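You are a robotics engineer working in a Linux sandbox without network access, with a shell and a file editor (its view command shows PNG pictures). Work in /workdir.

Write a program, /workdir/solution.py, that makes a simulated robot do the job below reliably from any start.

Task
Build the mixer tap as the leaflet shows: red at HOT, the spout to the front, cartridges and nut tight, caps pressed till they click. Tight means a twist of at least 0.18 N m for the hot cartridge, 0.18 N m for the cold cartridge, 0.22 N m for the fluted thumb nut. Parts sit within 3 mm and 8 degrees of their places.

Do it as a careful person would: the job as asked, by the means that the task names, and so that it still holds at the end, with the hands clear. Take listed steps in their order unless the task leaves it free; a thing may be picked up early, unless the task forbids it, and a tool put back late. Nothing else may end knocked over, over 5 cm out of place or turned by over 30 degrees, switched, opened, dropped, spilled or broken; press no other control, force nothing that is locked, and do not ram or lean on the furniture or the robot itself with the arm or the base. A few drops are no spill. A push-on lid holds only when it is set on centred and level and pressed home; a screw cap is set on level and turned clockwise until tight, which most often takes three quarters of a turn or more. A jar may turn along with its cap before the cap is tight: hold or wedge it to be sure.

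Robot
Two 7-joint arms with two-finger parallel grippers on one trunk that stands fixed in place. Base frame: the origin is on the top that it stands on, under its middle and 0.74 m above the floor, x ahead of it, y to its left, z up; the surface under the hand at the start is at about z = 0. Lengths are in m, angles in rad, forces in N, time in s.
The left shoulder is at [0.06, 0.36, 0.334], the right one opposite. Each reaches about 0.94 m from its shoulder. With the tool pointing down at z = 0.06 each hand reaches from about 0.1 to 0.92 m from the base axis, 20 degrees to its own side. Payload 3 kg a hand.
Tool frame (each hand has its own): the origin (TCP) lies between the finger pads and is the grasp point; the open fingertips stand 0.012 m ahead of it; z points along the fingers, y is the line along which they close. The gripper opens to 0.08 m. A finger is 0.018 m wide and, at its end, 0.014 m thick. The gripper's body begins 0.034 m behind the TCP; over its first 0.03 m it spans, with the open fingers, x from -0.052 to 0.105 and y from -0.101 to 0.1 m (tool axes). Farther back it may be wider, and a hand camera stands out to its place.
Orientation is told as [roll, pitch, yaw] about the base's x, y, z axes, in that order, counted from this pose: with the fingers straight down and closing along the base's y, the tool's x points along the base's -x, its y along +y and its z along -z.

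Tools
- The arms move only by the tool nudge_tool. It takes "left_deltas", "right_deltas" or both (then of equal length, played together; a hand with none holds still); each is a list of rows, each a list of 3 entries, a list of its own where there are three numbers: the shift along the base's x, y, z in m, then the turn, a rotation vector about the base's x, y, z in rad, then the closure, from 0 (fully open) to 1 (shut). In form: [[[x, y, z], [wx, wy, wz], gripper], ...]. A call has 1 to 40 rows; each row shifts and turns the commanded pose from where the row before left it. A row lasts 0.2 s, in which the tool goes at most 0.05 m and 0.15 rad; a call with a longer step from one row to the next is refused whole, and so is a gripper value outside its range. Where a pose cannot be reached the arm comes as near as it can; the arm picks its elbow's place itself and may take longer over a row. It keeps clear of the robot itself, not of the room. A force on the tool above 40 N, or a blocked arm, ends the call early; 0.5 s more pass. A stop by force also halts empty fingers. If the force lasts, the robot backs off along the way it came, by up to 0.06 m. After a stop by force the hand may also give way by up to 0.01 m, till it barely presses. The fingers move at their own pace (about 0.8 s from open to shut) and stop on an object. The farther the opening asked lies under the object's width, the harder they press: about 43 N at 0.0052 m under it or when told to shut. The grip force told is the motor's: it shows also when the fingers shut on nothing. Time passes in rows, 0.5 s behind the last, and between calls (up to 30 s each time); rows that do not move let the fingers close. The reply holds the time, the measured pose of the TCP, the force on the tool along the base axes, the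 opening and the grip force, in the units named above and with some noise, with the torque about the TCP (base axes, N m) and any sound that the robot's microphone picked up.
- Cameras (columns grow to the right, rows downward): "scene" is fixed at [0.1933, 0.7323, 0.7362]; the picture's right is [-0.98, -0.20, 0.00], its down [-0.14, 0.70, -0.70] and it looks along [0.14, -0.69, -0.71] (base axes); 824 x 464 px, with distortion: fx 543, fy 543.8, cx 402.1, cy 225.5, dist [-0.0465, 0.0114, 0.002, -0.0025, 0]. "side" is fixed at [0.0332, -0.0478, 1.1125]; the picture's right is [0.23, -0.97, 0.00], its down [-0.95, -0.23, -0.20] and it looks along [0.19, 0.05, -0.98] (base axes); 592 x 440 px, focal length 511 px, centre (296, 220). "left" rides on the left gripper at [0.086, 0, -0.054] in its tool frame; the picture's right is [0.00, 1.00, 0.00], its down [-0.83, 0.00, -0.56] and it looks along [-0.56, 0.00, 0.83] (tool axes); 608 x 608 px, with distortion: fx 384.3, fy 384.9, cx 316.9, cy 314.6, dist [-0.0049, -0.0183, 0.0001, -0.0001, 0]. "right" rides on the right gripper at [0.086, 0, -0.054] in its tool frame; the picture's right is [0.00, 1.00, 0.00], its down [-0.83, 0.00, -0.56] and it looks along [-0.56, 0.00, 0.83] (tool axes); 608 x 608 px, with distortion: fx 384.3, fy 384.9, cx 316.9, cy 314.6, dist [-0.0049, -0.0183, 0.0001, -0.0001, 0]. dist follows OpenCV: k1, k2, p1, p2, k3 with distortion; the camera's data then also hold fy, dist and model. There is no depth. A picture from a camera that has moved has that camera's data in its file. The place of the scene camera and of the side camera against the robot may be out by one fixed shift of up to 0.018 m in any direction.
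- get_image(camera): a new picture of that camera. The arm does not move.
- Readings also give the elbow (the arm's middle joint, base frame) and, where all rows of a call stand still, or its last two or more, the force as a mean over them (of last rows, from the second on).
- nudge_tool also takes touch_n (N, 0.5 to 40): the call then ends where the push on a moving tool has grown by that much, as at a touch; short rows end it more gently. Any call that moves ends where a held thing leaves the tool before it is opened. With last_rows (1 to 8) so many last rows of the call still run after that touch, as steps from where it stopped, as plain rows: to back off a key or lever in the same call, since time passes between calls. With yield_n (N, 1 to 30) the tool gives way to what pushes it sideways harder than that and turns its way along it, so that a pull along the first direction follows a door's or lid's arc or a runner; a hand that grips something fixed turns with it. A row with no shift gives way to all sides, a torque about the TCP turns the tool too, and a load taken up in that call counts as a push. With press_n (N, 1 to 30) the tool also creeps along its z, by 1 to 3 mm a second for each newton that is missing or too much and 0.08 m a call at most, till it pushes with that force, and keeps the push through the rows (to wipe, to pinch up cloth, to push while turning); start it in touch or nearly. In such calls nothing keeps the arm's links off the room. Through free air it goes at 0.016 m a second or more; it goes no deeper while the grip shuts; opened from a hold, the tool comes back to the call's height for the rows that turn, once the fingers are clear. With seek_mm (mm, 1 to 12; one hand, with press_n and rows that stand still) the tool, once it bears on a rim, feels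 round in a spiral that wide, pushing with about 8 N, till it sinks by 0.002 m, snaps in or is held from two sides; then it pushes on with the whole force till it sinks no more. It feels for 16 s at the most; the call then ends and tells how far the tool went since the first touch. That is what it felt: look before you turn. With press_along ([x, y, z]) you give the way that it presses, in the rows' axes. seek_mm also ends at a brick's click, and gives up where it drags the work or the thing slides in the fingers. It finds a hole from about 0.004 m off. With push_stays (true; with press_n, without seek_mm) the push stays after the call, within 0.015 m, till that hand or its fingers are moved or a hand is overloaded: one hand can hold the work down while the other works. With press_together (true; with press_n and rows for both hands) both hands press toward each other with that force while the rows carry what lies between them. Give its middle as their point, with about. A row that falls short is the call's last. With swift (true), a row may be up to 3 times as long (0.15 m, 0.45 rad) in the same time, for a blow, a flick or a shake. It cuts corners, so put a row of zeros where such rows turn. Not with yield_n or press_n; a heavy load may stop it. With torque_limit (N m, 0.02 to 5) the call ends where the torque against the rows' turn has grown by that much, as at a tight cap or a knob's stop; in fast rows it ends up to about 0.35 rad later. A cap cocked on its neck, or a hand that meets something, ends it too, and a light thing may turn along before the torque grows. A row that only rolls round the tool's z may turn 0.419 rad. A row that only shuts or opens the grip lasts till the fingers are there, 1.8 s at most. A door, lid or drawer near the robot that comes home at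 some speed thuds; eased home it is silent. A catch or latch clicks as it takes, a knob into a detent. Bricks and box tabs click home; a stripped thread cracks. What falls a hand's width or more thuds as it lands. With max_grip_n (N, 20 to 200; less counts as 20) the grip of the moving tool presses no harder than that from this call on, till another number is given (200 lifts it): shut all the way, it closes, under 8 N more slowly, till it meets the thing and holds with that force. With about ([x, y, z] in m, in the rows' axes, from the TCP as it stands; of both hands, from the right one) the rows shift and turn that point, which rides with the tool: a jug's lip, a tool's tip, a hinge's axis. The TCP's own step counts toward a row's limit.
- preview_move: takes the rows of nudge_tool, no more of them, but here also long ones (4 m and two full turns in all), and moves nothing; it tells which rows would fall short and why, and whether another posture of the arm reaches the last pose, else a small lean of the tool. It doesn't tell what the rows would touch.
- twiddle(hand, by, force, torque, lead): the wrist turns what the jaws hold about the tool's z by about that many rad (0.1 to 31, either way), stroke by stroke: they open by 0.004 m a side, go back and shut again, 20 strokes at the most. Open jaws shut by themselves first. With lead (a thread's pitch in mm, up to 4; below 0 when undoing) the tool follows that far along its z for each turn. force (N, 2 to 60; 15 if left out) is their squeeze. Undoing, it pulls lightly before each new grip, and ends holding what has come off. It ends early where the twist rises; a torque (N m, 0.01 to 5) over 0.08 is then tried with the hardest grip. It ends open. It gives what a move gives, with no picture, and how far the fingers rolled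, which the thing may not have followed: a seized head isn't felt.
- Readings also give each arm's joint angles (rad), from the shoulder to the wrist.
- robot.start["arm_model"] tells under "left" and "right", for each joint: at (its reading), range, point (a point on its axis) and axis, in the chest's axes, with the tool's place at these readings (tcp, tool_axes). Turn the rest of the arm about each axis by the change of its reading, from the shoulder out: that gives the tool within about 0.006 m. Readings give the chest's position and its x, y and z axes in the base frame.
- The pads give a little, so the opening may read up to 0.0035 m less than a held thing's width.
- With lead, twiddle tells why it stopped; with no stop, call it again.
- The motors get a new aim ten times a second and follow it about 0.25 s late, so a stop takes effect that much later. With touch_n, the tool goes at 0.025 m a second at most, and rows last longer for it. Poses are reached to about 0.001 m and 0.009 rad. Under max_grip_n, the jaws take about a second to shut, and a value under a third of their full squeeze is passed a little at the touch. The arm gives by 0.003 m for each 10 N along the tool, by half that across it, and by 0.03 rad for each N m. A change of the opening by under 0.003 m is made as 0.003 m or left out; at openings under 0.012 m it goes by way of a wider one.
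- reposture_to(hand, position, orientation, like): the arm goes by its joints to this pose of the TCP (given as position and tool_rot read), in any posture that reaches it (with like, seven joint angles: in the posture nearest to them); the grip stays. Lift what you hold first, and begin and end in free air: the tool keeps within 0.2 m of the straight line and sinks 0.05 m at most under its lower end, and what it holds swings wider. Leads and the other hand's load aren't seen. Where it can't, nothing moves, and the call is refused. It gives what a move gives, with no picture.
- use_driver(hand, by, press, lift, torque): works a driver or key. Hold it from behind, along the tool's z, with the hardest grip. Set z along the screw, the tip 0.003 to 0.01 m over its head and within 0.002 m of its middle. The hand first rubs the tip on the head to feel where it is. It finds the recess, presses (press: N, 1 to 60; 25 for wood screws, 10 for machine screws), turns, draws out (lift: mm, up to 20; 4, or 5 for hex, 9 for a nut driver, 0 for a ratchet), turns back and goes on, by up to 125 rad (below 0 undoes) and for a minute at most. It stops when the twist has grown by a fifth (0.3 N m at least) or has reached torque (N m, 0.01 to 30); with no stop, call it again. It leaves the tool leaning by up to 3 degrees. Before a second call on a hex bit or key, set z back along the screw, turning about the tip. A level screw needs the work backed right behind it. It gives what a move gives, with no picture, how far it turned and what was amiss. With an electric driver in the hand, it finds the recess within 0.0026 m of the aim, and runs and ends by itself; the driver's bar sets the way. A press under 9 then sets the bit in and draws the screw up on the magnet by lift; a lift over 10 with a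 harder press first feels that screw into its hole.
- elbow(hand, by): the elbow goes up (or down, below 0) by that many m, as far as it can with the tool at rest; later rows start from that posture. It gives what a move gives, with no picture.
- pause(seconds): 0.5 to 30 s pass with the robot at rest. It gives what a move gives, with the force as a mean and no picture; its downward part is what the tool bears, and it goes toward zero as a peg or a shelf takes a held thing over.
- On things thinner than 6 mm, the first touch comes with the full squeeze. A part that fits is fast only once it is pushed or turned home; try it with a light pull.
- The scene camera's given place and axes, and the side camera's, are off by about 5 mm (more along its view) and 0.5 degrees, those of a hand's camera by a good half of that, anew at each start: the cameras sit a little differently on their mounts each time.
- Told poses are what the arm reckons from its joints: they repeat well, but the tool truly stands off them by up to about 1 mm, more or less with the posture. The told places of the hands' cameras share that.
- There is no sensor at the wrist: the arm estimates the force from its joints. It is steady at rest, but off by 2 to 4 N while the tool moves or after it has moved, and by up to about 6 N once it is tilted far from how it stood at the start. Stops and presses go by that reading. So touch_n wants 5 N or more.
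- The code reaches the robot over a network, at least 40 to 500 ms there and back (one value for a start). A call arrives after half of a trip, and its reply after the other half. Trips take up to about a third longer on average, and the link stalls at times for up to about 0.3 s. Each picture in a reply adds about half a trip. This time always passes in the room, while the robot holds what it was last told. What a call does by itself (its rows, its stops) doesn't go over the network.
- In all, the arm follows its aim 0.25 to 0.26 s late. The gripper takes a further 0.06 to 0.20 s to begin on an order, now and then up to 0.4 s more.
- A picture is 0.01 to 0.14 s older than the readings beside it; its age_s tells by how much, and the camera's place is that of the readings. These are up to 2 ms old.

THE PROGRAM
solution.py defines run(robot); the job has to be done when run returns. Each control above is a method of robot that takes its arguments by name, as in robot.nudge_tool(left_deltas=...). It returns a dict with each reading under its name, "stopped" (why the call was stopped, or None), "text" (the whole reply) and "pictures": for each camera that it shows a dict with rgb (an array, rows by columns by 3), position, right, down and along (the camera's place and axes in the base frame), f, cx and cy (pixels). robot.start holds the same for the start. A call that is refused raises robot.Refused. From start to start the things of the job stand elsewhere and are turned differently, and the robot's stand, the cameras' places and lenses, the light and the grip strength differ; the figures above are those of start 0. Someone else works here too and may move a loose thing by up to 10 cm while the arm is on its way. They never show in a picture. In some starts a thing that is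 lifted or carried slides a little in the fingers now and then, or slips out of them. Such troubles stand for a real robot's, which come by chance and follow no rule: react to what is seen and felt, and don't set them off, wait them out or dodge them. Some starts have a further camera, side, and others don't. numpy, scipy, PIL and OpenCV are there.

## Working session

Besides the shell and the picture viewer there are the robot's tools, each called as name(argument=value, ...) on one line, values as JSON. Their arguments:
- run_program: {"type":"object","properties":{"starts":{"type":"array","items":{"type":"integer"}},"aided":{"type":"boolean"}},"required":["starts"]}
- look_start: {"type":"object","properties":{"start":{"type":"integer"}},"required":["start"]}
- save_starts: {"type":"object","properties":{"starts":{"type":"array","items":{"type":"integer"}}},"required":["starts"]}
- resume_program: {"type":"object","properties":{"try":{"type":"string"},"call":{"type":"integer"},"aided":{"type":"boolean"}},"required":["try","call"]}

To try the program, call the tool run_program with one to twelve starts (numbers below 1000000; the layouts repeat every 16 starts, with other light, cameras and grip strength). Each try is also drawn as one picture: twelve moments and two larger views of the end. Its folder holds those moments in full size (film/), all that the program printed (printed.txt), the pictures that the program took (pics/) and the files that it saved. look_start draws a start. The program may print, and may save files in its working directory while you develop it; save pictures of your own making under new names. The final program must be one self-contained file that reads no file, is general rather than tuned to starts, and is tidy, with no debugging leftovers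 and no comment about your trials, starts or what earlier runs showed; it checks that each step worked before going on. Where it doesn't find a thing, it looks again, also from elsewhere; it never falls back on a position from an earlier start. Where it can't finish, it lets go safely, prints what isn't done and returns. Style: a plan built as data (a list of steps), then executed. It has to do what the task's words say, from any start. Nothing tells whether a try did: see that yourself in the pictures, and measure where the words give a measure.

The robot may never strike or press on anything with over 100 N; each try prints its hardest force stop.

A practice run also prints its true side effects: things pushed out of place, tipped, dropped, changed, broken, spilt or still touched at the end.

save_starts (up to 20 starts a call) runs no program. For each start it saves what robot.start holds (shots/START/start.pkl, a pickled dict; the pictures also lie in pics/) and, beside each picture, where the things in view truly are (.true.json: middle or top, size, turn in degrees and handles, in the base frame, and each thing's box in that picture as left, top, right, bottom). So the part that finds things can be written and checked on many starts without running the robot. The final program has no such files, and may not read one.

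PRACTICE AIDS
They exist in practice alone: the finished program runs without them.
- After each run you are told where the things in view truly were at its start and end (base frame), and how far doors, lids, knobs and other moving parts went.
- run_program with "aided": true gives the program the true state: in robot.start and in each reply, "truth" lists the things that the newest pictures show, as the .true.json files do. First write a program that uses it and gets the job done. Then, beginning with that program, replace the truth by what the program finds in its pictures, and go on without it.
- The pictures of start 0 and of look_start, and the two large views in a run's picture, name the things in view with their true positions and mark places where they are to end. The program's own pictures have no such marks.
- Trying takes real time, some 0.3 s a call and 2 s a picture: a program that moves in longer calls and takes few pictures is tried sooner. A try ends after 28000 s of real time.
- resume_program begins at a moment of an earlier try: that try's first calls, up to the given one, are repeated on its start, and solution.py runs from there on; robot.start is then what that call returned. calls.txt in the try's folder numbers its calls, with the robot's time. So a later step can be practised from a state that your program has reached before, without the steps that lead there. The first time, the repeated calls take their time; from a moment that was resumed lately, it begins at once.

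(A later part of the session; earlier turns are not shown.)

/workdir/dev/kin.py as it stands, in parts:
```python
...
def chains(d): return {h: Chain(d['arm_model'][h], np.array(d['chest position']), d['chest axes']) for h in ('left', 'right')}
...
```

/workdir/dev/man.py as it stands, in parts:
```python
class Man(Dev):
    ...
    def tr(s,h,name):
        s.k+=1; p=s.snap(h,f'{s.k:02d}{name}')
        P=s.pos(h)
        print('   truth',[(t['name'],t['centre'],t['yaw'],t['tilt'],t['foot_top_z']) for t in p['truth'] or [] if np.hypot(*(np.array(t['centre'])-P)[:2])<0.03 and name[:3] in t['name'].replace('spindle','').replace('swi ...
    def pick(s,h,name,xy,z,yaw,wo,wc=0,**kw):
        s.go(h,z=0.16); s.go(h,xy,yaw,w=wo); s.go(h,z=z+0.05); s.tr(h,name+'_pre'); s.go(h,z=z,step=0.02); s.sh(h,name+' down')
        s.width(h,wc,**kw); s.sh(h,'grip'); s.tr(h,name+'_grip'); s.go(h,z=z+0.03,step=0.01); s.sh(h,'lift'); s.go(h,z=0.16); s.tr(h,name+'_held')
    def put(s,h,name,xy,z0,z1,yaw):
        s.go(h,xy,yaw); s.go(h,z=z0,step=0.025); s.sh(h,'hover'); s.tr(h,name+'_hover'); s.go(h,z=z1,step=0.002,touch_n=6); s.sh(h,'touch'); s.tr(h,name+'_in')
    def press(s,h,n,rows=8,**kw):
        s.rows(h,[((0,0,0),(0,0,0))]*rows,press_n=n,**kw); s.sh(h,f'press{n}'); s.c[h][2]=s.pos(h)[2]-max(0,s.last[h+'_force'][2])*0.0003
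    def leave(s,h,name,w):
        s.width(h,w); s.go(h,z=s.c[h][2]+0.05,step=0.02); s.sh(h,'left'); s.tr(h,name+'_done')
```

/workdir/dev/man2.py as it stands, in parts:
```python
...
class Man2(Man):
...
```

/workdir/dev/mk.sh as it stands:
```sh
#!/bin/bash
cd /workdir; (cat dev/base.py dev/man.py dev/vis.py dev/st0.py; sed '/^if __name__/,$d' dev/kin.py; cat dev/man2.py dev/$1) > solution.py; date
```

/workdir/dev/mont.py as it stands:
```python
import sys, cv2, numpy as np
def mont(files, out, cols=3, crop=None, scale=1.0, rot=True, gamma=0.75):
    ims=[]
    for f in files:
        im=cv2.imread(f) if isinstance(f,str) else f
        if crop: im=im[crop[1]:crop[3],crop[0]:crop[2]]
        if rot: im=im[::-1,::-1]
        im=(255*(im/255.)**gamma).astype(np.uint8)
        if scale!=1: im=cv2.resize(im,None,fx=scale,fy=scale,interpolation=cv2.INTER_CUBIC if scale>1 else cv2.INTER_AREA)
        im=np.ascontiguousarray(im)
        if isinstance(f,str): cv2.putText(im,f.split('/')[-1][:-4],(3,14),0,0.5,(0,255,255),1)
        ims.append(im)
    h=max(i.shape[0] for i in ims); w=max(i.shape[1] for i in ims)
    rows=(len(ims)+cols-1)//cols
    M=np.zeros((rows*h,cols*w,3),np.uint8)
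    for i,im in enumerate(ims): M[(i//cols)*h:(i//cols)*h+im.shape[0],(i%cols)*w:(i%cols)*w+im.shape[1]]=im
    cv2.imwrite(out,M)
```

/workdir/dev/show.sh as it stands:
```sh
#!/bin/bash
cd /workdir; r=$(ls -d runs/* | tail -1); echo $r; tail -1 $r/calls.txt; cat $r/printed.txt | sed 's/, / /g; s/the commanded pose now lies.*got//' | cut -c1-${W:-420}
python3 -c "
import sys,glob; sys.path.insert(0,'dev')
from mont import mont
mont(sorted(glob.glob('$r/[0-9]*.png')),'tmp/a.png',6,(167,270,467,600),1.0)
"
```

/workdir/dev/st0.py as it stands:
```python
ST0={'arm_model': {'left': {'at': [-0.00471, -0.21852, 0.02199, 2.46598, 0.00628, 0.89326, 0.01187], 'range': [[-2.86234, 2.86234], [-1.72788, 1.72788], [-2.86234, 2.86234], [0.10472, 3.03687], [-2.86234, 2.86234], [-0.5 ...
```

resume_program(try="013_start0", call=74, aided=true)

```text
start 0: the program ran to its end; ended at 305 s after 81 calls; force stops 0; side effects: none; picture: runs/015_start0/film.png
truly, at the start (base frame, m): wide flange middle [0.416, 0.374, 0.005], turned -162.0 degrees; seal ring middle [0.239, 0.346, 0.027], turned -62.0 degrees; bell shroud middle [0.419, 0.202, 0.022], turned -146.0 degrees; spindle bush middle [0.091, 0.0, 0.006], turned 59.0 degrees; cross handle middle [0.122, 0.138, 0.007], turned 32.0 degrees; slip ring middle [0.289, 0.251, 0.027], turned -62.0 degrees; wide flange middle [0.325, -0.433, 0.005], turned 21.0 degrees; seal ring middle [0.17, -0.241, 0.027], turned -76.0 degrees; bell shroud middle [0.27, -0.125, 0.022], turned -177.0 degrees; spindle bush middle [0.291, -0.217, 0.006], turned -59.0 degrees; cross handle middle [0.456, 0.099, 0.007], turned -169.0 degrees; slip ring middle [0.196, -0.346, 0.027], turned -76.0 degrees; swivel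 spout middle [0.258, 0.068, 0.023], turned -168.0 degrees; hot cartridge middle [0.264, 0.299, 0.034], turned -62.0 degrees; index cap middle [0.46, 0.308, 0.006], turned -88.0 degrees; cold cartridge middle [0.183, -0.293, 0.034], turned -76.0 degrees
truly, at the end (base frame, m): wide flange middle [0.37, 0.048, 0.029], turned -162.0 degrees; bell shroud middle [0.369, 0.048, 0.056], turned 180.0 degrees; spindle bush middle [0.091, 0.0, 0.006], turned 59.0 degrees; cross handle middle [0.122, 0.138, 0.007], turned 32.0 degrees; slip ring middle [0.289, 0.251, 0.027], turned -62.0 degrees; wide flange middle [0.325, -0.433, 0.005], turned 21.0 degrees; seal ring middle [0.17, -0.241, 0.027], turned -76.0 degrees; bell shroud middle [0.27, -0.125, 0.022], turned -177.0 degrees; spindle bush middle [0.37, 0.048, 0.083], turned -49.0 degrees; cross handle middle [0.371, 0.047, 0.086], turned -169.0 degrees; slip ring middle [0.196, -0.346, 0.027], turned -76.0 degrees; swivel spout middle [0.258, 0.068, 0.023], turned -168.0 degrees; index cap middle [0.37, 0.048, 0.099], turned -117.0 degrees; cold cartridge middle [0.183, -0.293, 0.034], turned -76.0 degrees; index cap middle [0.389, -0.222, 0.006], turned -121.0 degrees; fluted thumb nut middle [0.204, -0.131, 0.01], turned -104.0 degrees
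 F [0.5, 0.4, -2.5] T [-0.23, 0.13, 0.19] w 0.03 42.9 
   truth [('cross handle', [0.369, 0.048, 0.112], -180.0, 0, [0.105, 0.119])]
touch        t271 [369.4, 47.4, 97.7] [0.0, 0.004, -0.785] F [-0.5, 1.6, 1.5] T [-0.18, 0.01, 0.08] w 0.03 43.2 ["stopped in row 14 (left hand): the force on the tool changed by as much as was asked; the commanded pose now lies on the row's line, as far along as the tool got"]
   truth [('cross handle', [0.37, 0.048, 0.09], -180.0, 0, [0.083, 0.097])]
left         t274 [368.7, 47.3, 160.5] [0.0, 0.002, -0.785] F [0.8, 1.8, -1.8] T [-0.37, 0.0, 0.05] w 0.0399 0.1 
   truth [('cross handle', [0.37, 0.048, 0.09], -180.0, 0, [0.083, 0.097])]
located [460.9 307.6]
cap down     t283 [461.2, 307.4, 14.5] [0.001, 0.0, -0.302] F [0.9, 0.9, 1.0] T [-0.1, 0.11, 0.21] w 0.0399 0.0 
grip         t285 [461.0, 307.4, 14.4] [0.001, 0.0, -0.302] F [0.9, 0.9, 1.1] T [-0.11, 0.11, 0.21] w 0.0207 42.8 
   truth [('index cap', [0.46, 0.308, 0.006], -88.0, 0, [0.0, 0.012])]
lift         t286 [460.8, 307.1, 44.0] [0.001, 0.0, -0.302] F [0.5, 1.0, -0.5] T [-0.18, 0.08, 0.04] w 0.0207 42.8 
   truth [('index cap', [0.369, 0.048, 0.111], -115.0, 0, [0.105, 0.117])]
touch        t293 [369.2, 47.2, 111.5] [-0.002, 0.0, -0.785] F [0.2, 0.6, 2.0] T [-0.27, 0.18, 0.05] w 0.0207 43.3 ["stopped in row 6 (left hand): the force on the tool changed by as much as was asked; the commanded pose now lies on the row's line, as far along as the tool got"]
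   truth [('index cap', [0.369, 0.048, 0.103], -115.0, 0, [0.097, 0.109])]
press8       t295 [369.7, 47.0, 111.3] [-0.002, 0.0, -0.785] F [-1.1, 2.6, 8.4] T [-0.32, 0.27, 0.07] w 0.0207 42.9 
   truth [('index cap', [0.369, 0.048, 0.103], -118.0, 6, [0.095, 0.111])]
press14      t297 [369.9, 46.4, 110.8] [0.0, -0.003, -0.786] F [0.1, 2.0, 13.0] T [-0.26, 0.28, 0.03] w 0.0207 42.7 
   truth [('index cap', [0.37, 0.048, 0.103], -117.0, 4, [0.096, 0.11])]
press20      t299 [370.4, 46.0, 108.6] [0.0, -0.005, -0.786] F [-1.3, 3.6, 18.3] T [-0.14, 0.23, 0.0] w 0.0207 42.9 
   truth [('index cap', [0.37, 0.047, 0.101], -117.0, 4, [0.094, 0.107])]
press28      t301 [370.7, 46.2, 106.2] [0.0, -0.003, -0.786] F [-4.1, 6.4, 26.2] T [-0.12, 0.22, 0.01] w 0.0207 43.4 
   truth [('index cap', [0.37, 0.047, 0.098], -118.0, 3, [0.092, 0.105])]
left         t305 [368.4, 47.1, 157.9] [0.0, -0.005, -0.786] F [0.5, 0.7, -0.7] T [-0.29, -0.02, 0.01] w 0.0396 0.0 
   truth [('index cap', [0.37, 0.048, 0.099], -117.0, 1, [0.093, 0.105])]
```

```bash
cd /workdir; W=260 bash dev/show.sh | head -48
```

```text
runs/015_start0
155 305.1 s get_image
located [418.8 201.2]
bell down    t207 [419.0 200.5 43.0] [0.004 -0.002 -0.302] F [1.1 0.4 0.2] T [-0.18 0.01 0.04] w 0.0594 0.1 
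grip         t209 [419.0 200.5 42.5] [0.004 -0.002 -0.302] F [1.1 0.9 -0.8] T [-0.27 0.14 -0.01] w 0.0393 43.3 
   truth [('bell shroud' [0.418 0.202 0.022] -146.0 0 [0.0 0.044])]
lift         t211 [418.8 201.0 72.6] [0.004 -0.002 -0.302] F [1.7 1.4 -0.9] T [-0.29 0.29 -0.02] w 0.0393 43.0 
   truth [('bell shroud' [0.368 0.048 0.109] 180.0 0 [0.088 0.131])]
touch        t222 [369.6 47.0 76.4] [-0.002 0.0 -0.895] F [0.6 0.9 0.8] T [-0.31 0.11 0.06] w 0.0393 42.7 ["stopped in row 29 (left hand): the force on the tool changed by as much as was asked; "]
   truth [('bell shroud' [0.369 0.048 0.056] 180.0 0 [0.034 0.077])]
left         t225 [368.8 46.8 159.7] [-0.002 0.0 -0.895] F [0.8 2.0 -1.8] T [-0.3 0.2 0.23] w 0.0555 0.1 
   truth [('bell shroud' [0.369 0.048 0.056] 180.0 0 [0.034 0.077])]
located [ 290.5 -217.6]
bush down    t235 [290.8 -217.9 13.7] [-0.002 0.0 -0.901] F [0.8 0.6 1.9] T [-0.14 0.23 0.18] w 0.0354 0.0 
grip         t236 [290.8 -217.8 13.6] [-0.002 0.0 -0.901] F [1.0 1.0 2.2] T [-0.15 0.22 0.16] w 0.0141 42.6 
   truth [('spindle bush' [0.291 -0.217 0.006] -59.0 0 [0.0 0.013])]
lift         t238 [290.6 -217.8 44.2] [-0.002 0.0 -0.901] F [0.7 -0.3 -0.9] T [-0.19 0.22 0.07] w 0.0141 43.1 
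   truth [('spindle bush' [0.369 0.048 0.112] -60.0 0 [0.106 0.118])]
touch        t248 [369.8 46.5 90.8] [0.002 0.002 -0.904] F [1.7 1.7 2.0] T [-0.19 0.13 0.17] w 0.0141 42.4 ["stopped in row 18 (left hand): the force on the tool changed by as much as was asked; "]
   truth [('spindle bush' [0.37 0.048 0.083] -60.0 0 [0.077 0.089])]
left         t250 [368.7 47.5 159.8] [0.002 0.002 -0.904] F [1.0 0.9 -0.5] T [-0.2 0.2 0.04] w 0.0249 0.0 
   truth [('spindle bush' [0.37 0.048 0.083] -60.0 0 [0.077 0.09])]
located [456.1  97.8]
handle down  t260 [456.4 97.7 14.4] [0.0 0.003 -0.593] F [-0.1 0.6 0.1] T [-0.17 0.1 0.07] w 0.042 0.1 
grip         t262 [456.5 97.8 14.5] [0.0 0.003 -0.593] F [-0.2 0.6 0.5] T [-0.15 0.09 0.07] w 0.03 42.9 
   truth [('cross handle' [0.456 0.099 0.007] -169.0 0 [0.0 0.014])]
lift         t264 [455.8 97.8 43.9] [0.0 0.003 -0.591] F [0.5 0.4 -2.5] T [-0.23 0.13 0.19] w 0.03 42.9 
   truth [('cross handle' [0.369 0.048 0.112] -180.0 0 [0.105 0.119])]
touch        t271 [369.4 47.4 97.7] [0.0 0.004 -0.785] F [-0.5 1.6 1.5] T [-0.18 0.01 0.08] w 0.03 43.2 ["stopped in row 14 (left hand): the force on the tool changed by as much as was asked; "]
   truth [('cross handle' [0.37 0.048 0.09] -180.0 0 [0.083 0.097])]
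left         t274 [368.7 47.3 160.5] [0.0 0.002 -0.785] F [0.8 1.8 -1.8] T [-0.37 0.0 0.05] w 0.0399 0.1 
   truth [('cross handle' [0.37 0.048 0.09] -180.0 0 [0.083 0.097])]
located [460.9 307.6]
cap down     t283 [461.2 307.4 14.5] [0.001 0.0 -0.302] F [0.9 0.9 1.0] T [-0.1 0.11 0.21] w 0.0399 0.0 
grip         t285 [461.0 307.4 14.4] [0.001 0.0 -0.302] F [0.9 0.9 1.1] T [-0.11 0.11 0.21] w 0.0207 42.8 
   truth [('index cap' [0.46 0.308 0.006] -88.0 0 [0.0 0.012])]
lift         t286 [460.8 307.1 44.0] [0.001 0.0 -0.302] F [0.5 1.0 -0.5] T [-0.18 0.08 0.04] w 0.0207 42.8 
   truth [('index cap' [0.369 0.048 0.111] -115.0 0 [0.105 0.117])]
touch        t293 [369.2 47.2 111.5] [-0.002 0.0 -0.785] F [0.2 0.6 2.0] T [-0.27 0.18 0.05] w 0.0207 43.3 ["stopped in row 6 (left hand): the force on the tool changed by as much as was asked; "]
   truth [('index cap' [0.369 0.048 0.103] -115.0 0 [0.097 0.109])]
press8       t295 [369.7 47.0 111.3] [-0.002 0.0 -0.785] F [-1.1 2.6 8.4] T [-0.32 0.27 0.07] w 0.0207 42.9 
   truth [('index cap' [0.369 0.048 0.103] -118.0 6 [0.095 0.111])]
press14      t297 [369.9 46.4 110.8] [0.0 -0.003 -0.786] F [0.1 2.0 13.0] T [-0.26 0.28 0.03] w 0.0207 42.7 
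   truth [('index cap' [0.37 0.048 0.103] -117.0 4 [0.096 0.11])]
press20      t299 [370.4 46.0 108.6] [0.0 -0.005 -0.786] F [-1.3 3.6 18.3] T [-0.14 0.23 0.0] w 0.0207 42.9 
   truth [('index cap' [0.37 0.047 0.101] -117.0 4 [0.094 0.107])]
press28      t301 [370.7 46.2 106.2] [0.0 -0.003 -0.786] F [-4.1 6.4 26.2] T [-0.12 0.22 0.01] w 0.0207 43.4 
   truth [('index cap' [0.37 0.047 0.098] -118.0 3 [0.092 0.105])]
```

View /workdir/tmp/a.png

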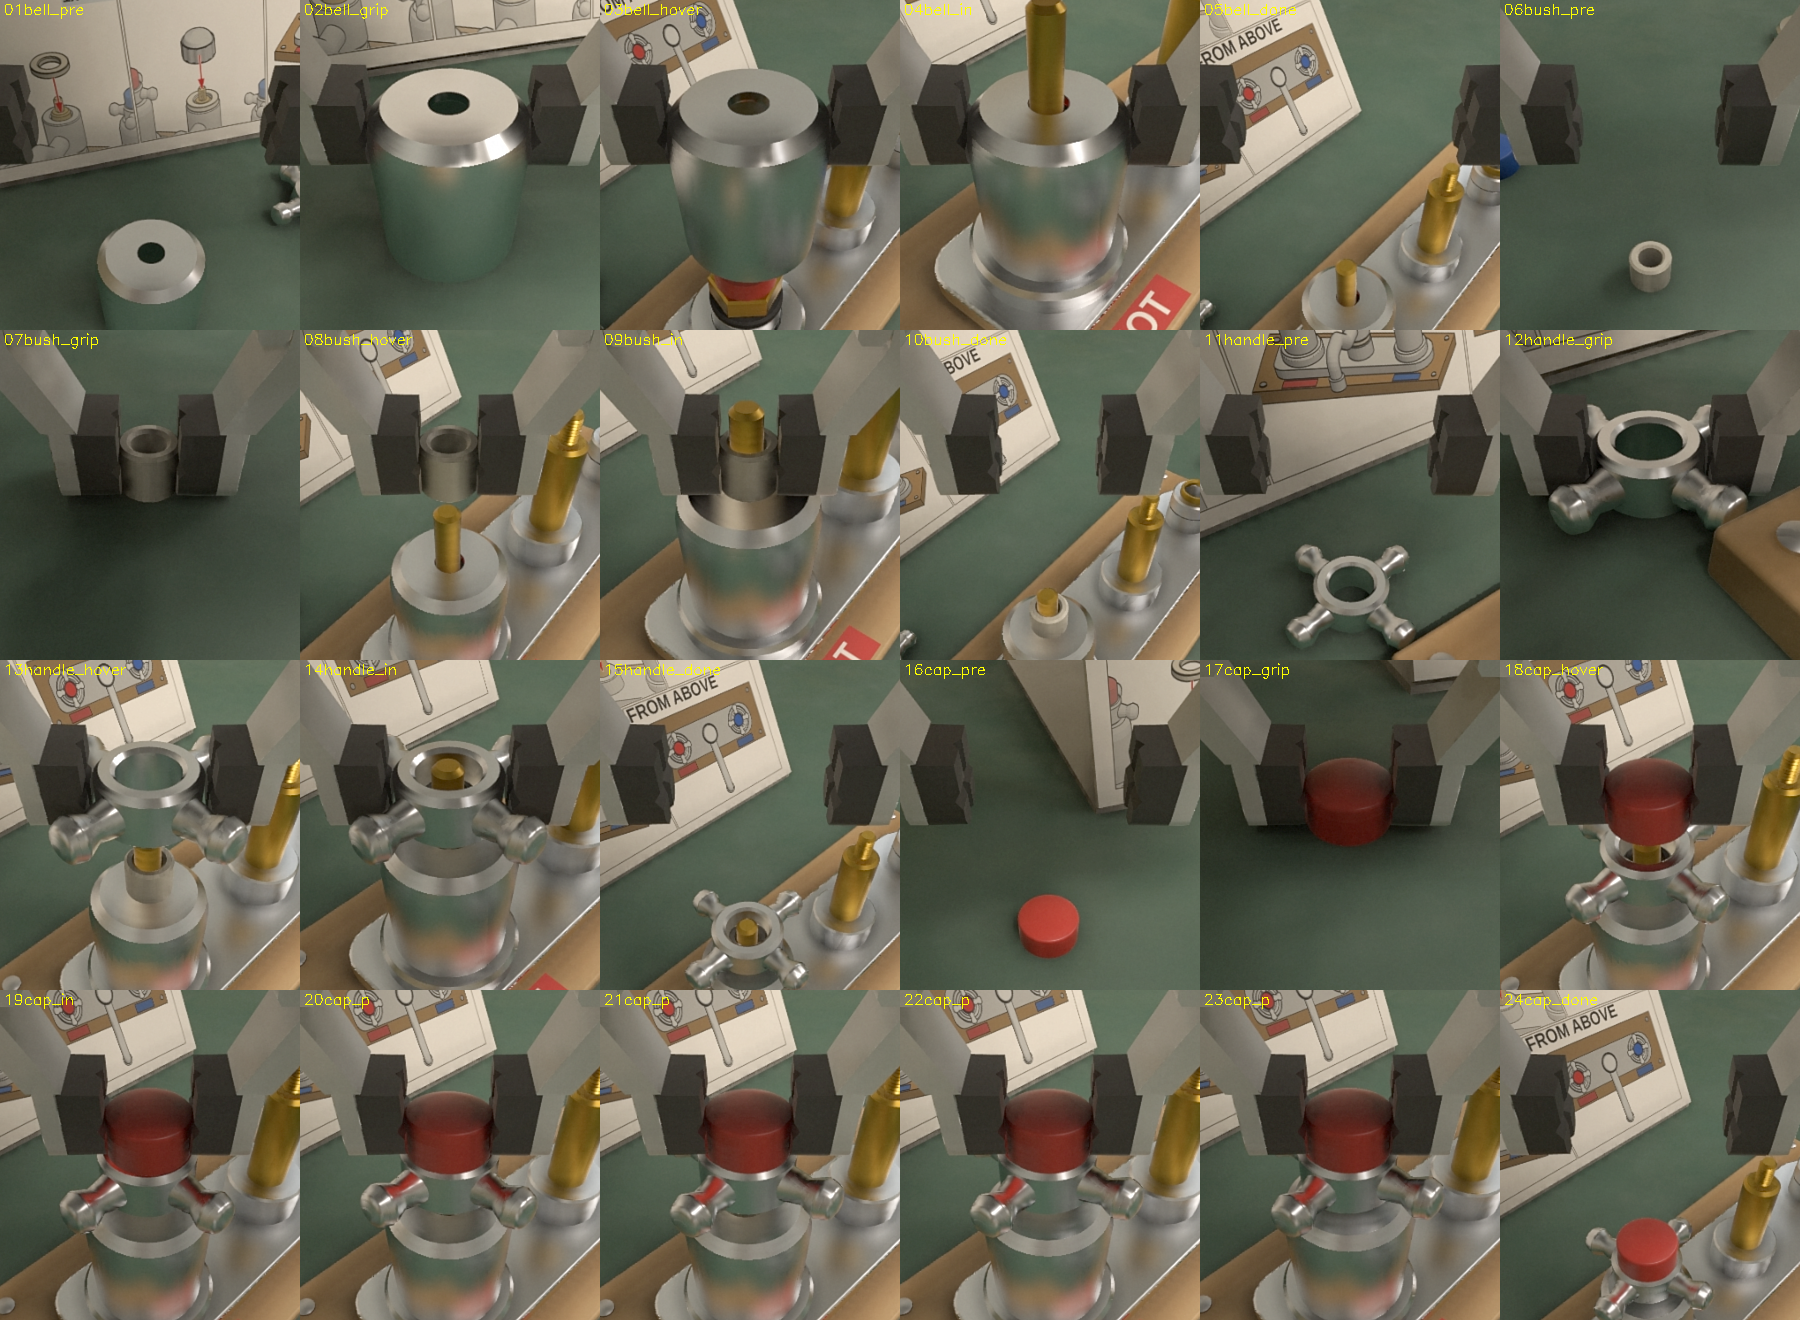

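View /workdir/runs/015_start0/film.png

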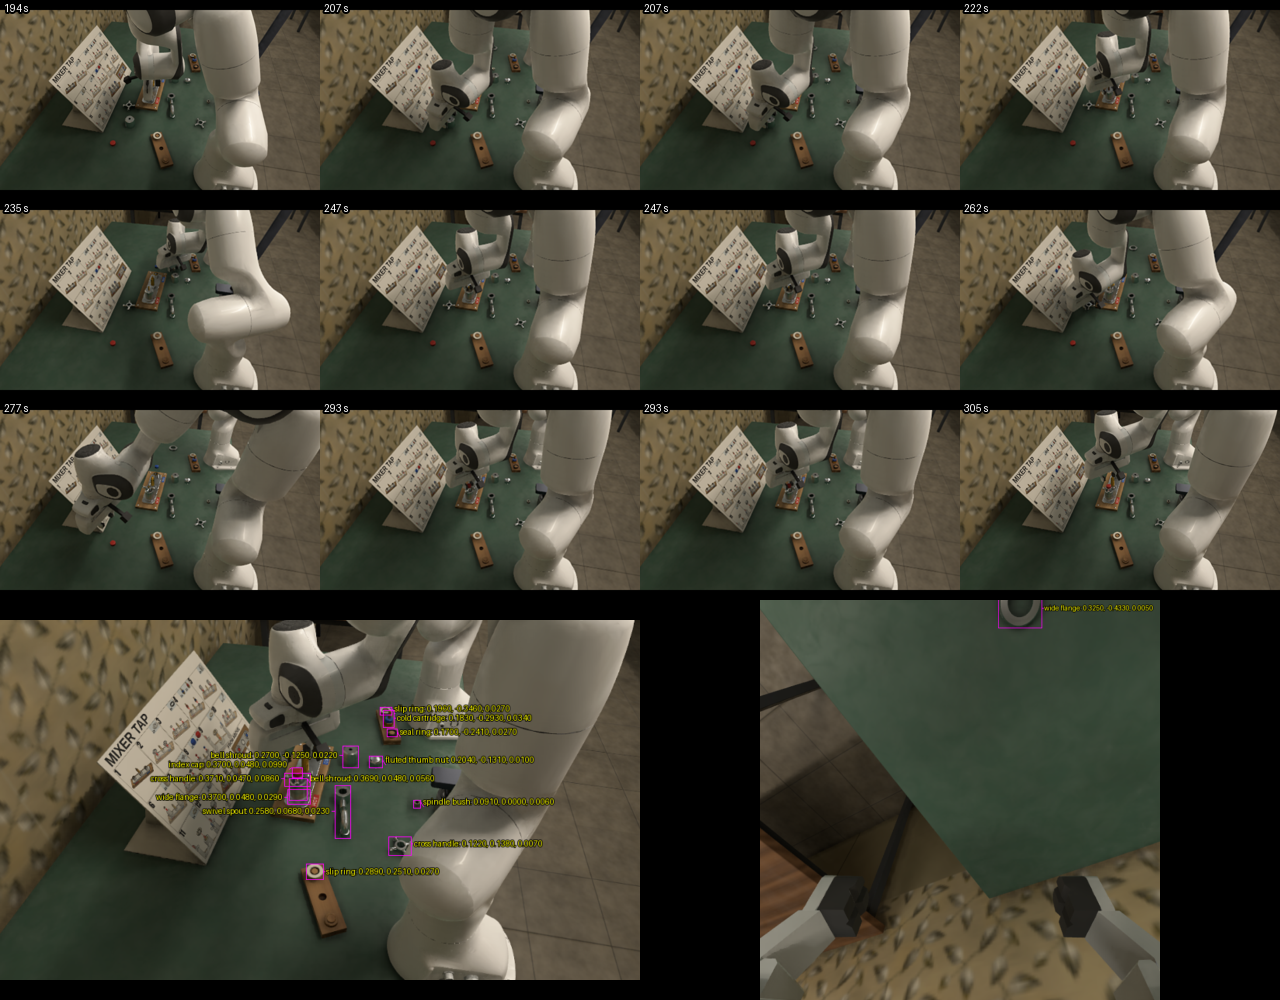

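```bash
cd /workdir; ls runs/015_start0 runs/015_start0/film | head -80; python3 -c "
import pickle,glob
for f in ['15handle_done','20cap_p','21cap_p','22cap_p','23cap_p','24cap_done']:
    p=pickle.load(open('runs/015_start0/'+f+'.pkl','rb'))
    for t in p['truth']:
        if abs(t['centre'][1]-0.048)<0.01: print(f,{k:v for k,v in t.items() if k not in ('box',)})
"; ls runs/002_start0 runs/003_start0
```

```text
runs/015_start0:
01bell_pre.pkl
01bell_pre.png
02bell_grip.pkl
02bell_grip.png
03bell_hover.pkl
03bell_hover.png
04bell_in.pkl
04bell_in.png
05bell_done.pkl
05bell_done.png
06bush_pre.pkl
06bush_pre.png
07bush_grip.pkl
07bush_grip.png
08bush_hover.pkl
08bush_hover.png
09bush_in.pkl
09bush_in.png
10bush_done.pkl
10bush_done.png
11handle_pre.pkl
11handle_pre.png
12handle_grip.pkl
12handle_grip.png
13handle_hover.pkl
13handle_hover.png
14handle_in.pkl
14handle_in.png
15handle_done.pkl
15handle_done.png
16cap_pre.pkl
16cap_pre.png
17cap_grip.pkl
17cap_grip.png
18cap_hover.pkl
18cap_hover.png
19cap_in.pkl
19cap_in.png
20cap_p.pkl
20cap_p.png
21cap_p.pkl
21cap_p.png
22cap_p.pkl
22cap_p.png
23cap_p.pkl
23cap_p.png
24cap_done.pkl
24cap_done.png
calls.txt
film
film.png
pics
printed.txt
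solution.py

runs/015_start0/film:
00_194s.png
01_207s.png
02_207s.png
03_222s.png
04_235s.png
05_247s.png
06_247s.png
07_262s.png
08_277s.png
09_293s.png
10_293s.png
11_305s.png
15handle_done {'name': 'wide flange', 'centre': [0.37, 0.048, 0.029], 'size': [0.052, 0.052, 0.01], 'yaw': -162.0, 'tilt': 0, 'foot_top_z': [0.024, 0.034]}
15handle_done {'name': 'bell shroud', 'centre': [0.369, 0.048, 0.056], 'size': [0.041, 0.041, 0.043], 'yaw': 180.0, 'tilt': 0, 'foot_top_z': [0.034, 0.077]}
15handle_done {'name': 'spindle bush', 'centre': [0.37, 0.047, 0.083], 'size': [0.015, 0.015, 0.012], 'yaw': -60.0, 'tilt': 0, 'foot_top_z': [0.077, 0.09]}
15handle_done {'name': 'cross handle', 'centre': [0.37, 0.048, 0.09], 'size': [0.057, 0.057, 0.014], 'yaw': -180.0, 'tilt': 0, 'foot_top_z': [0.083, 0.097]}
15handle_done {'name': 'hot cartridge', 'centre': [0.37, 0.048, 0.069], 'size': [0.029, 0.025, 0.056], 'yaw': -108.0, 'tilt': 0, 'foot_top_z': [0.041, 0.098]}
20cap_p {'name': 'wide flange', 'centre': [0.37, 0.048, 0.029], 'size': [0.052, 0.052, 0.01], 'yaw': -162.0, 'tilt': 0, 'foot_top_z': [0.024, 0.034]}
20cap_p {'name': 'bell shroud', 'centre': [0.369, 0.048, 0.056], 'size': [0.041, 0.041, 0.043], 'yaw': 180.0, 'tilt': 0, 'foot_top_z': [0.034, 0.077]}
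20cap_p {'name': 'spindle bush', 'centre': [0.37, 0.047, 0.083], 'size': [0.015, 0.015, 0.012], 'yaw': -60.0, 'tilt': 2, 'foot_top_z': [0.077, 0.09]}
20cap_p {'name': 'cross handle', 'centre': [0.37, 0.047, 0.09], 'size': [0.057, 0.057, 0.014], 'yaw': -180.0, 'tilt': 6, 'foot_top_z': [0.079, 0.101]}
20cap_p {'name': 'index cap', 'centre': [0.369, 0.048, 0.103], 'size': [0.022, 0.022, 0.012], 'yaw': -118.0, 'tilt': 6, 'foot_top_z': [0.095, 0.111]}
21cap_p {'name': 'wide flange', 'centre': [0.37, 0.048, 0.029], 'size': [0.052, 0.052, 0.01], 'yaw': -162.0, 'tilt': 0, 'foot_top_z': [0.024, 0.034]}
21cap_p {'name': 'bell shroud', 'centre': [0.369, 0.048, 0.056], 'size': [0.041, 0.041, 0.043], 'yaw': 180.0, 'tilt': 0, 'foot_top_z': [0.034, 0.077]}
21cap_p {'name': 'spindle bush', 'centre': [0.371, 0.048, 0.083], 'size': [0.015, 0.015, 0.012], 'yaw': -48.0, 'tilt': 0, 'foot_top_z': [0.077, 0.09]}
21cap_p {'name': 'cross handle', 'centre': [0.371, 0.047, 0.09], 'size': [0.057, 0.057, 0.014], 'yaw': -169.0, 'tilt': 4, 'foot_top_z': [0.08, 0.099]}
21cap_p {'name': 'index cap', 'centre': [0.37, 0.048, 0.103], 'size': [0.022, 0.022, 0.012], 'yaw': -117.0, 'tilt': 4, 'foot_top_z': [0.096, 0.11]}
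22cap_p {'name': 'wide flange', 'centre': [0.37, 0.048, 0.029], 'size': [0.052, 0.052, 0.01], 'yaw': -162.0, 'tilt': 0, 'foot_top_z': [0.024, 0.034]}
22cap_p {'name': 'bell shroud', 'centre': [0.369, 0.048, 0.056], 'size': [0.041, 0.041, 0.043], 'yaw': 180.0, 'tilt': 0, 'foot_top_z': [0.034, 0.077]}
22cap_p {'name': 'spindle bush', 'centre': [0.371, 0.048, 0.083], 'size': [0.015, 0.015, 0.012], 'yaw': -49.0, 'tilt': 0, 'foot_top_z': [0.077, 0.09]}
22cap_p {'name': 'cross handle', 'centre': [0.371, 0.047, 0.087], 'size': [0.057, 0.057, 0.014], 'yaw': -169.0, 'tilt': 4, 'foot_top_z': [0.078, 0.097]}
22cap_p {'name': 'index cap', 'centre': [0.37, 0.047, 0.101], 'size': [0.022, 0.022, 0.012], 'yaw': -117.0, 'tilt': 4, 'foot_top_z': [0.094, 0.107]}
23cap_p {'name': 'wide flange', 'centre': [0.37, 0.048, 0.029], 'size': [0.052, 0.052, 0.01], 'yaw': -162.0, 'tilt': 0, 'foot_top_z': [0.024, 0.034]}
23cap_p {'name': 'bell shroud', 'centre': [0.369, 0.048, 0.056], 'size': [0.041, 0.041, 0.043], 'yaw': 180.0, 'tilt': 0, 'foot_top_z': [0.034, 0.077]}
23cap_p {'name': 'spindle bush', 'centre': [0.371, 0.048, 0.083], 'size': [0.015, 0.015, 0.012], 'yaw': -49.0, 'tilt': 0, 'foot_top_z': [0.077, 0.09]}
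23cap_p {'name': 'cross handle', 'centre': [0.371, 0.047, 0.085], 'size': [0.057, 0.057, 0.014], 'yaw': -169.0, 'tilt': 3, 'foot_top_z': [0.076, 0.094]}
23cap_p {'name': 'index cap', 'centre': [0.37, 0.047, 0.098], 'size': [0.022, 0.022, 0.012], 'yaw': -118.0, 'tilt': 3, 'foot_top_z': [0.092, 0.105]}
24cap_done {'name': 'wide flange', 'centre': [0.37, 0.048, 0.029], 'size': [0.052, 0.052, 0.01], 'yaw': -162.0, 'tilt': 0, 'foot_top_z': [0.024, 0.034]}
24cap_done {'name': 'bell shroud', 'centre': [0.369, 0.048, 0.056], 'size': [0.041, 0.041, 0.043], 'yaw': 180.0, 'tilt': 0, 'foot_top_z': [0.034, 0.077]}
24cap_done {'name': 'spindle bush', 'centre': [0.37, 0.048, 0.083], 'size': [0.015, 0.015, 0.012], 'yaw': -49.0, 'tilt': 0, 'foot_top_z': [0.077, 0.09]}
24cap_done {'name': 'cross handle', 'centre': [0.371, 0.047, 0.086], 'size': [0.057, 0.057, 0.014], 'yaw': -169.0, 'tilt': 3, 'foot_top_z': [0.077, 0.094]}
24cap_done {'name': 'index cap', 'centre': [0.37, 0.048, 0.099], 'size': [0.022, 0.022, 0.012], 'yaw': -117.0, 'tilt': 1, 'foot_top_z': [0.093, 0.105]}
runs/002_start0:
calls.txt
film
film.png
leaf0.pkl
leaf0.png
leaf1.pkl
leaf1.png
leaf2.pkl
leaf2.png
leaf3.pkl
leaf3.png
leaf4.pkl
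leaf4.png
leaf5.pkl
leaf5.png
leaf6.pkl
leaf6.png
pics
printed.txt
solution.py
top0.pkl
top0.png
top1.pkl
top1.png

runs/003_start0:
bell0.pkl
bell0.png
bell1.pkl
bell1.png
bell2.pkl
bell2.png
bush0.pkl
bush0.png
bush1.pkl
bush1.png
bush2.pkl
bush2.png
calls.txt
cap0.pkl
cap0.png
cap1.pkl
cap1.png
film
film.png
flange0.pkl
flange0.png
flange1.pkl
flange1.png
flange2.pkl
flange2.png
handle0.pkl
handle0.png
handle1.pkl
handle1.png
hot0.pkl
hot0.png
hot1.pkl
hot1.png
hot2.pkl
hot2.png
mid0.pkl
mid0.png
mid1.pkl
mid1.png
mid2.pkl
mid2.png
nut0.pkl
nut0.png
nut1.pkl
nut1.png
nut2.pkl
nut2.png
pics
printed.txt
rack0.pkl
rack0.png
rack1.pkl
rack1.png
rack2.pkl
rack2.png
solution.py
spout0.pkl
spout0.png
spout1.pkl
spout1.png
spout2.pkl
spout2.png
```

```bash
cd /workdir; python3 -c "
import sys,glob; sys.path.insert(0,'dev')
from mont import mont
mont(['runs/002_start0/leaf%d.png'%i for i in (1,2,3,4,5,6)],'tmp/a.png',3,None,1.0)
mont(['runs/003_start0/handle0.png','runs/003_start0/handle1.png','runs/003_start0/bush0.png','runs/003_start0/bush1.png'],'tmp/b1.png',4,(227,225,407,405),2.5)
mont(['runs/015_start0/%s.png'%n for n in ('12handle_grip','13handle_hover','14handle_in','23cap_p')],'tmp/b2.png',4,(227,360,407,540),2.5)
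import cv2,numpy as np
cv2.imwrite('tmp/b.png',np.vstack([cv2.imread('tmp/b1.png'),cv2.imread('tmp/b2.png')]))
"
```

```text
(no output)
```

View /workdir/tmp/a.png

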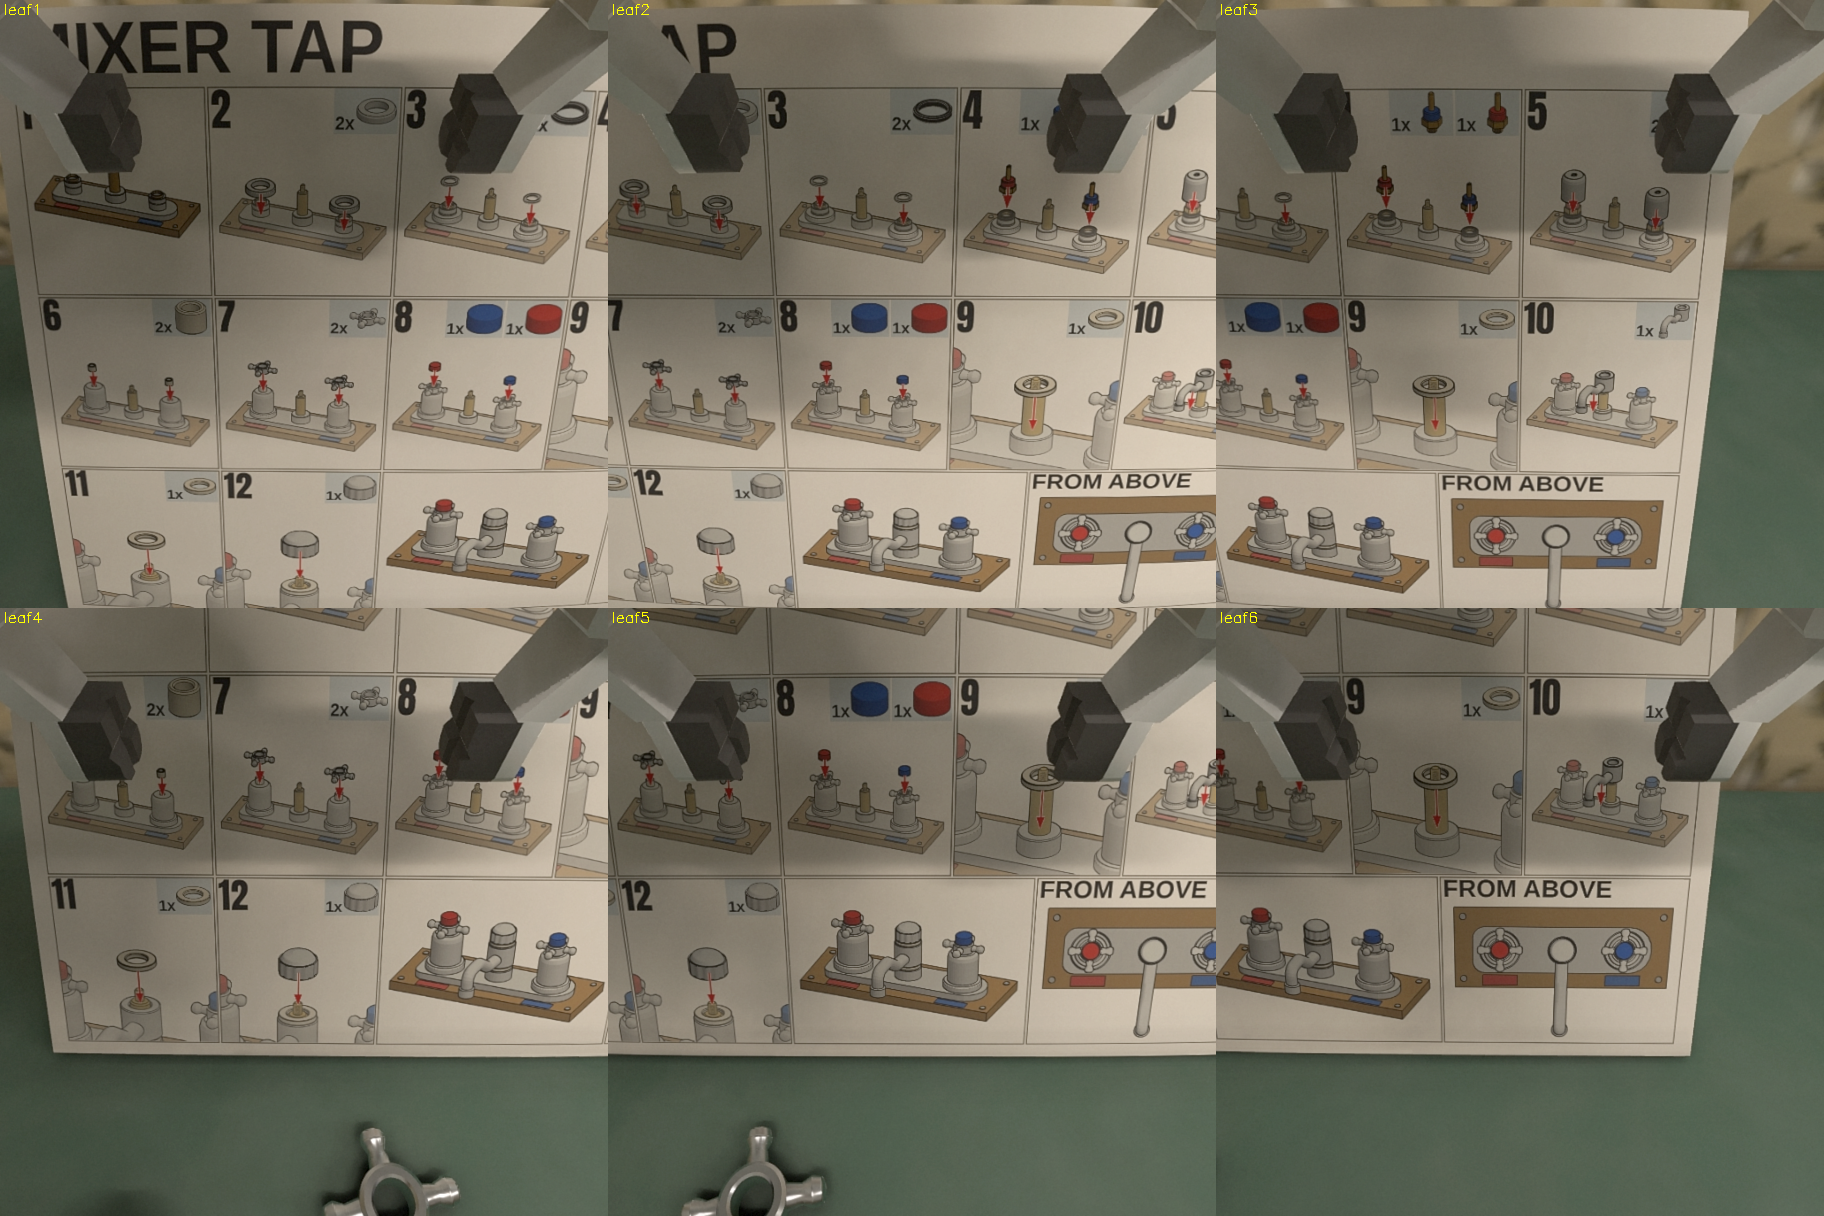

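View /workdir/tmp/b.png

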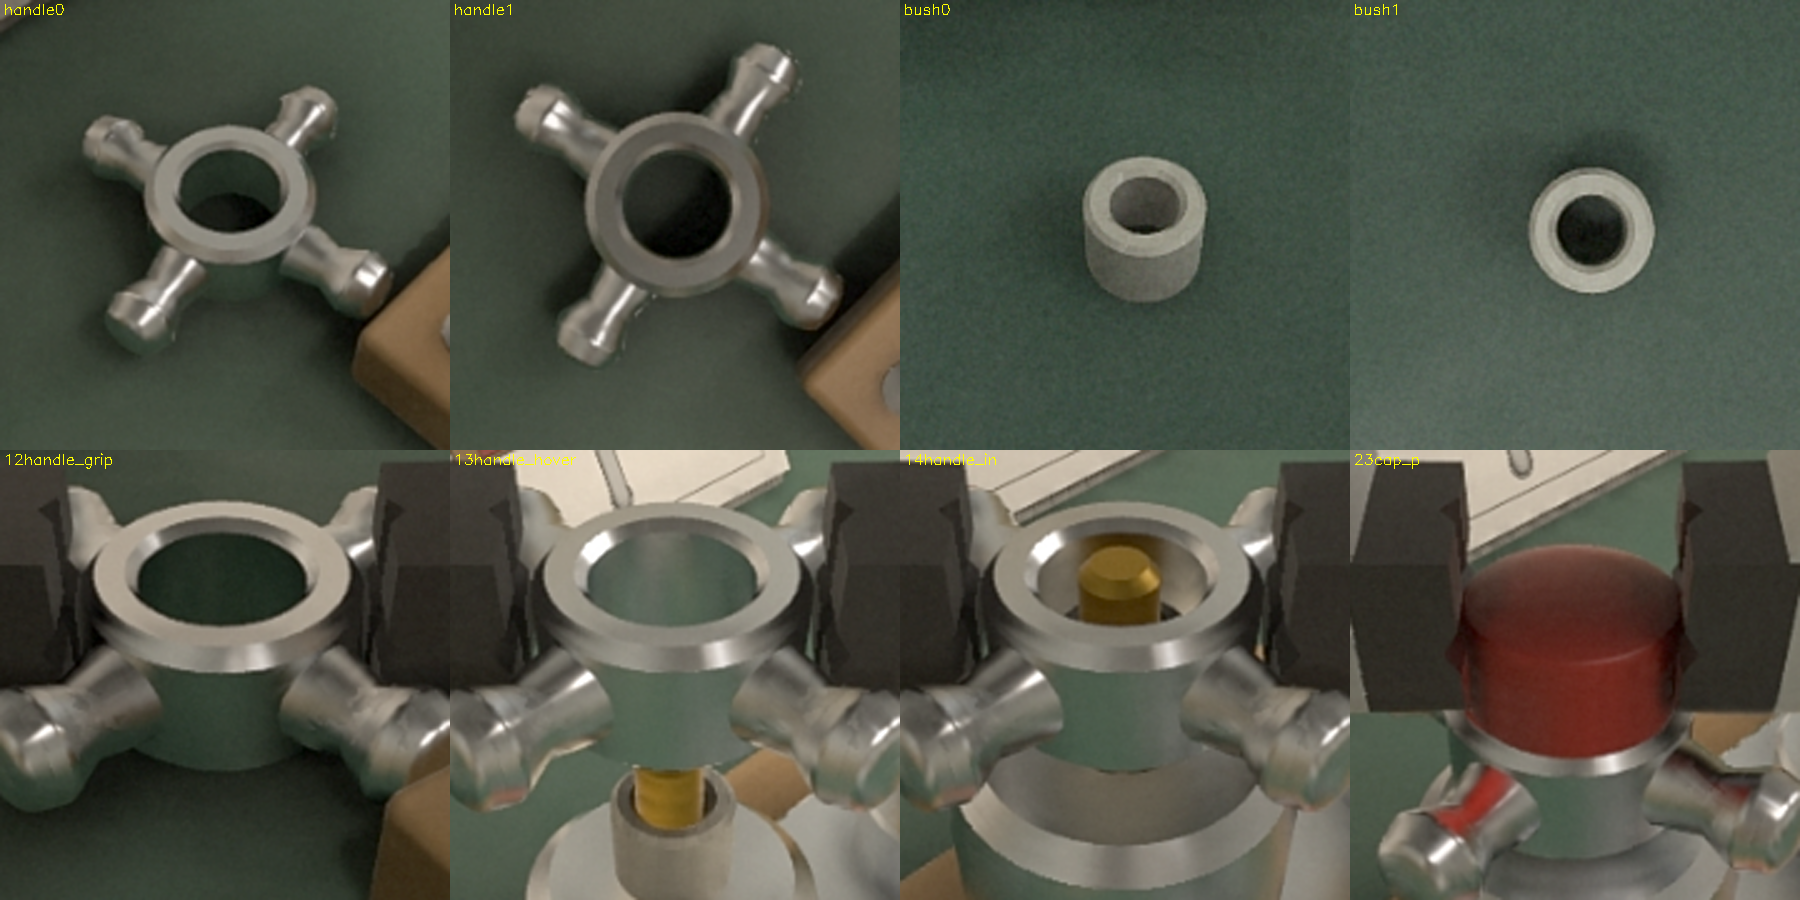

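```bash
cd /workdir; awk '$2>266 && $2<276' runs/015_start0/calls.txt; cat > dev/e8.py <<'EOF'
def run(robot):
    d = Man2(robot,chains(ST0)); h='left'; H=np.array([0.36899,0.0474]); d.g[h]=1
    for f in (6,10,15,20,28):
        d.press(h,f,8); d.tr(h,'handle_p')
    d.leave(h,'handle',0.04)
    d.pick(h,'cap',[0.46,0.308],0.0138,-0.3,0.04)
    d.put(h,'cap',H,0.12,0.095,-np.pi/4)
    for f in (6,10,15,20,28):
        d.press(h,f,8); d.tr(h,'cap_p')
    d.leave(h,'cap',0.04)
EOF
bash dev/mk.sh e8.py
```

```text
122 266.3 s reposture_to
123 267.4 s nudge_tool
124 267.6 s get_image
125 271.2 s nudge_tool
126 271.4 s get_image
127 272.6 s nudge_tool
128 274.1 s nudge_tool
129 274.3 s get_image
130 275.3 s nudge_tool
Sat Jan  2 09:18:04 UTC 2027
```

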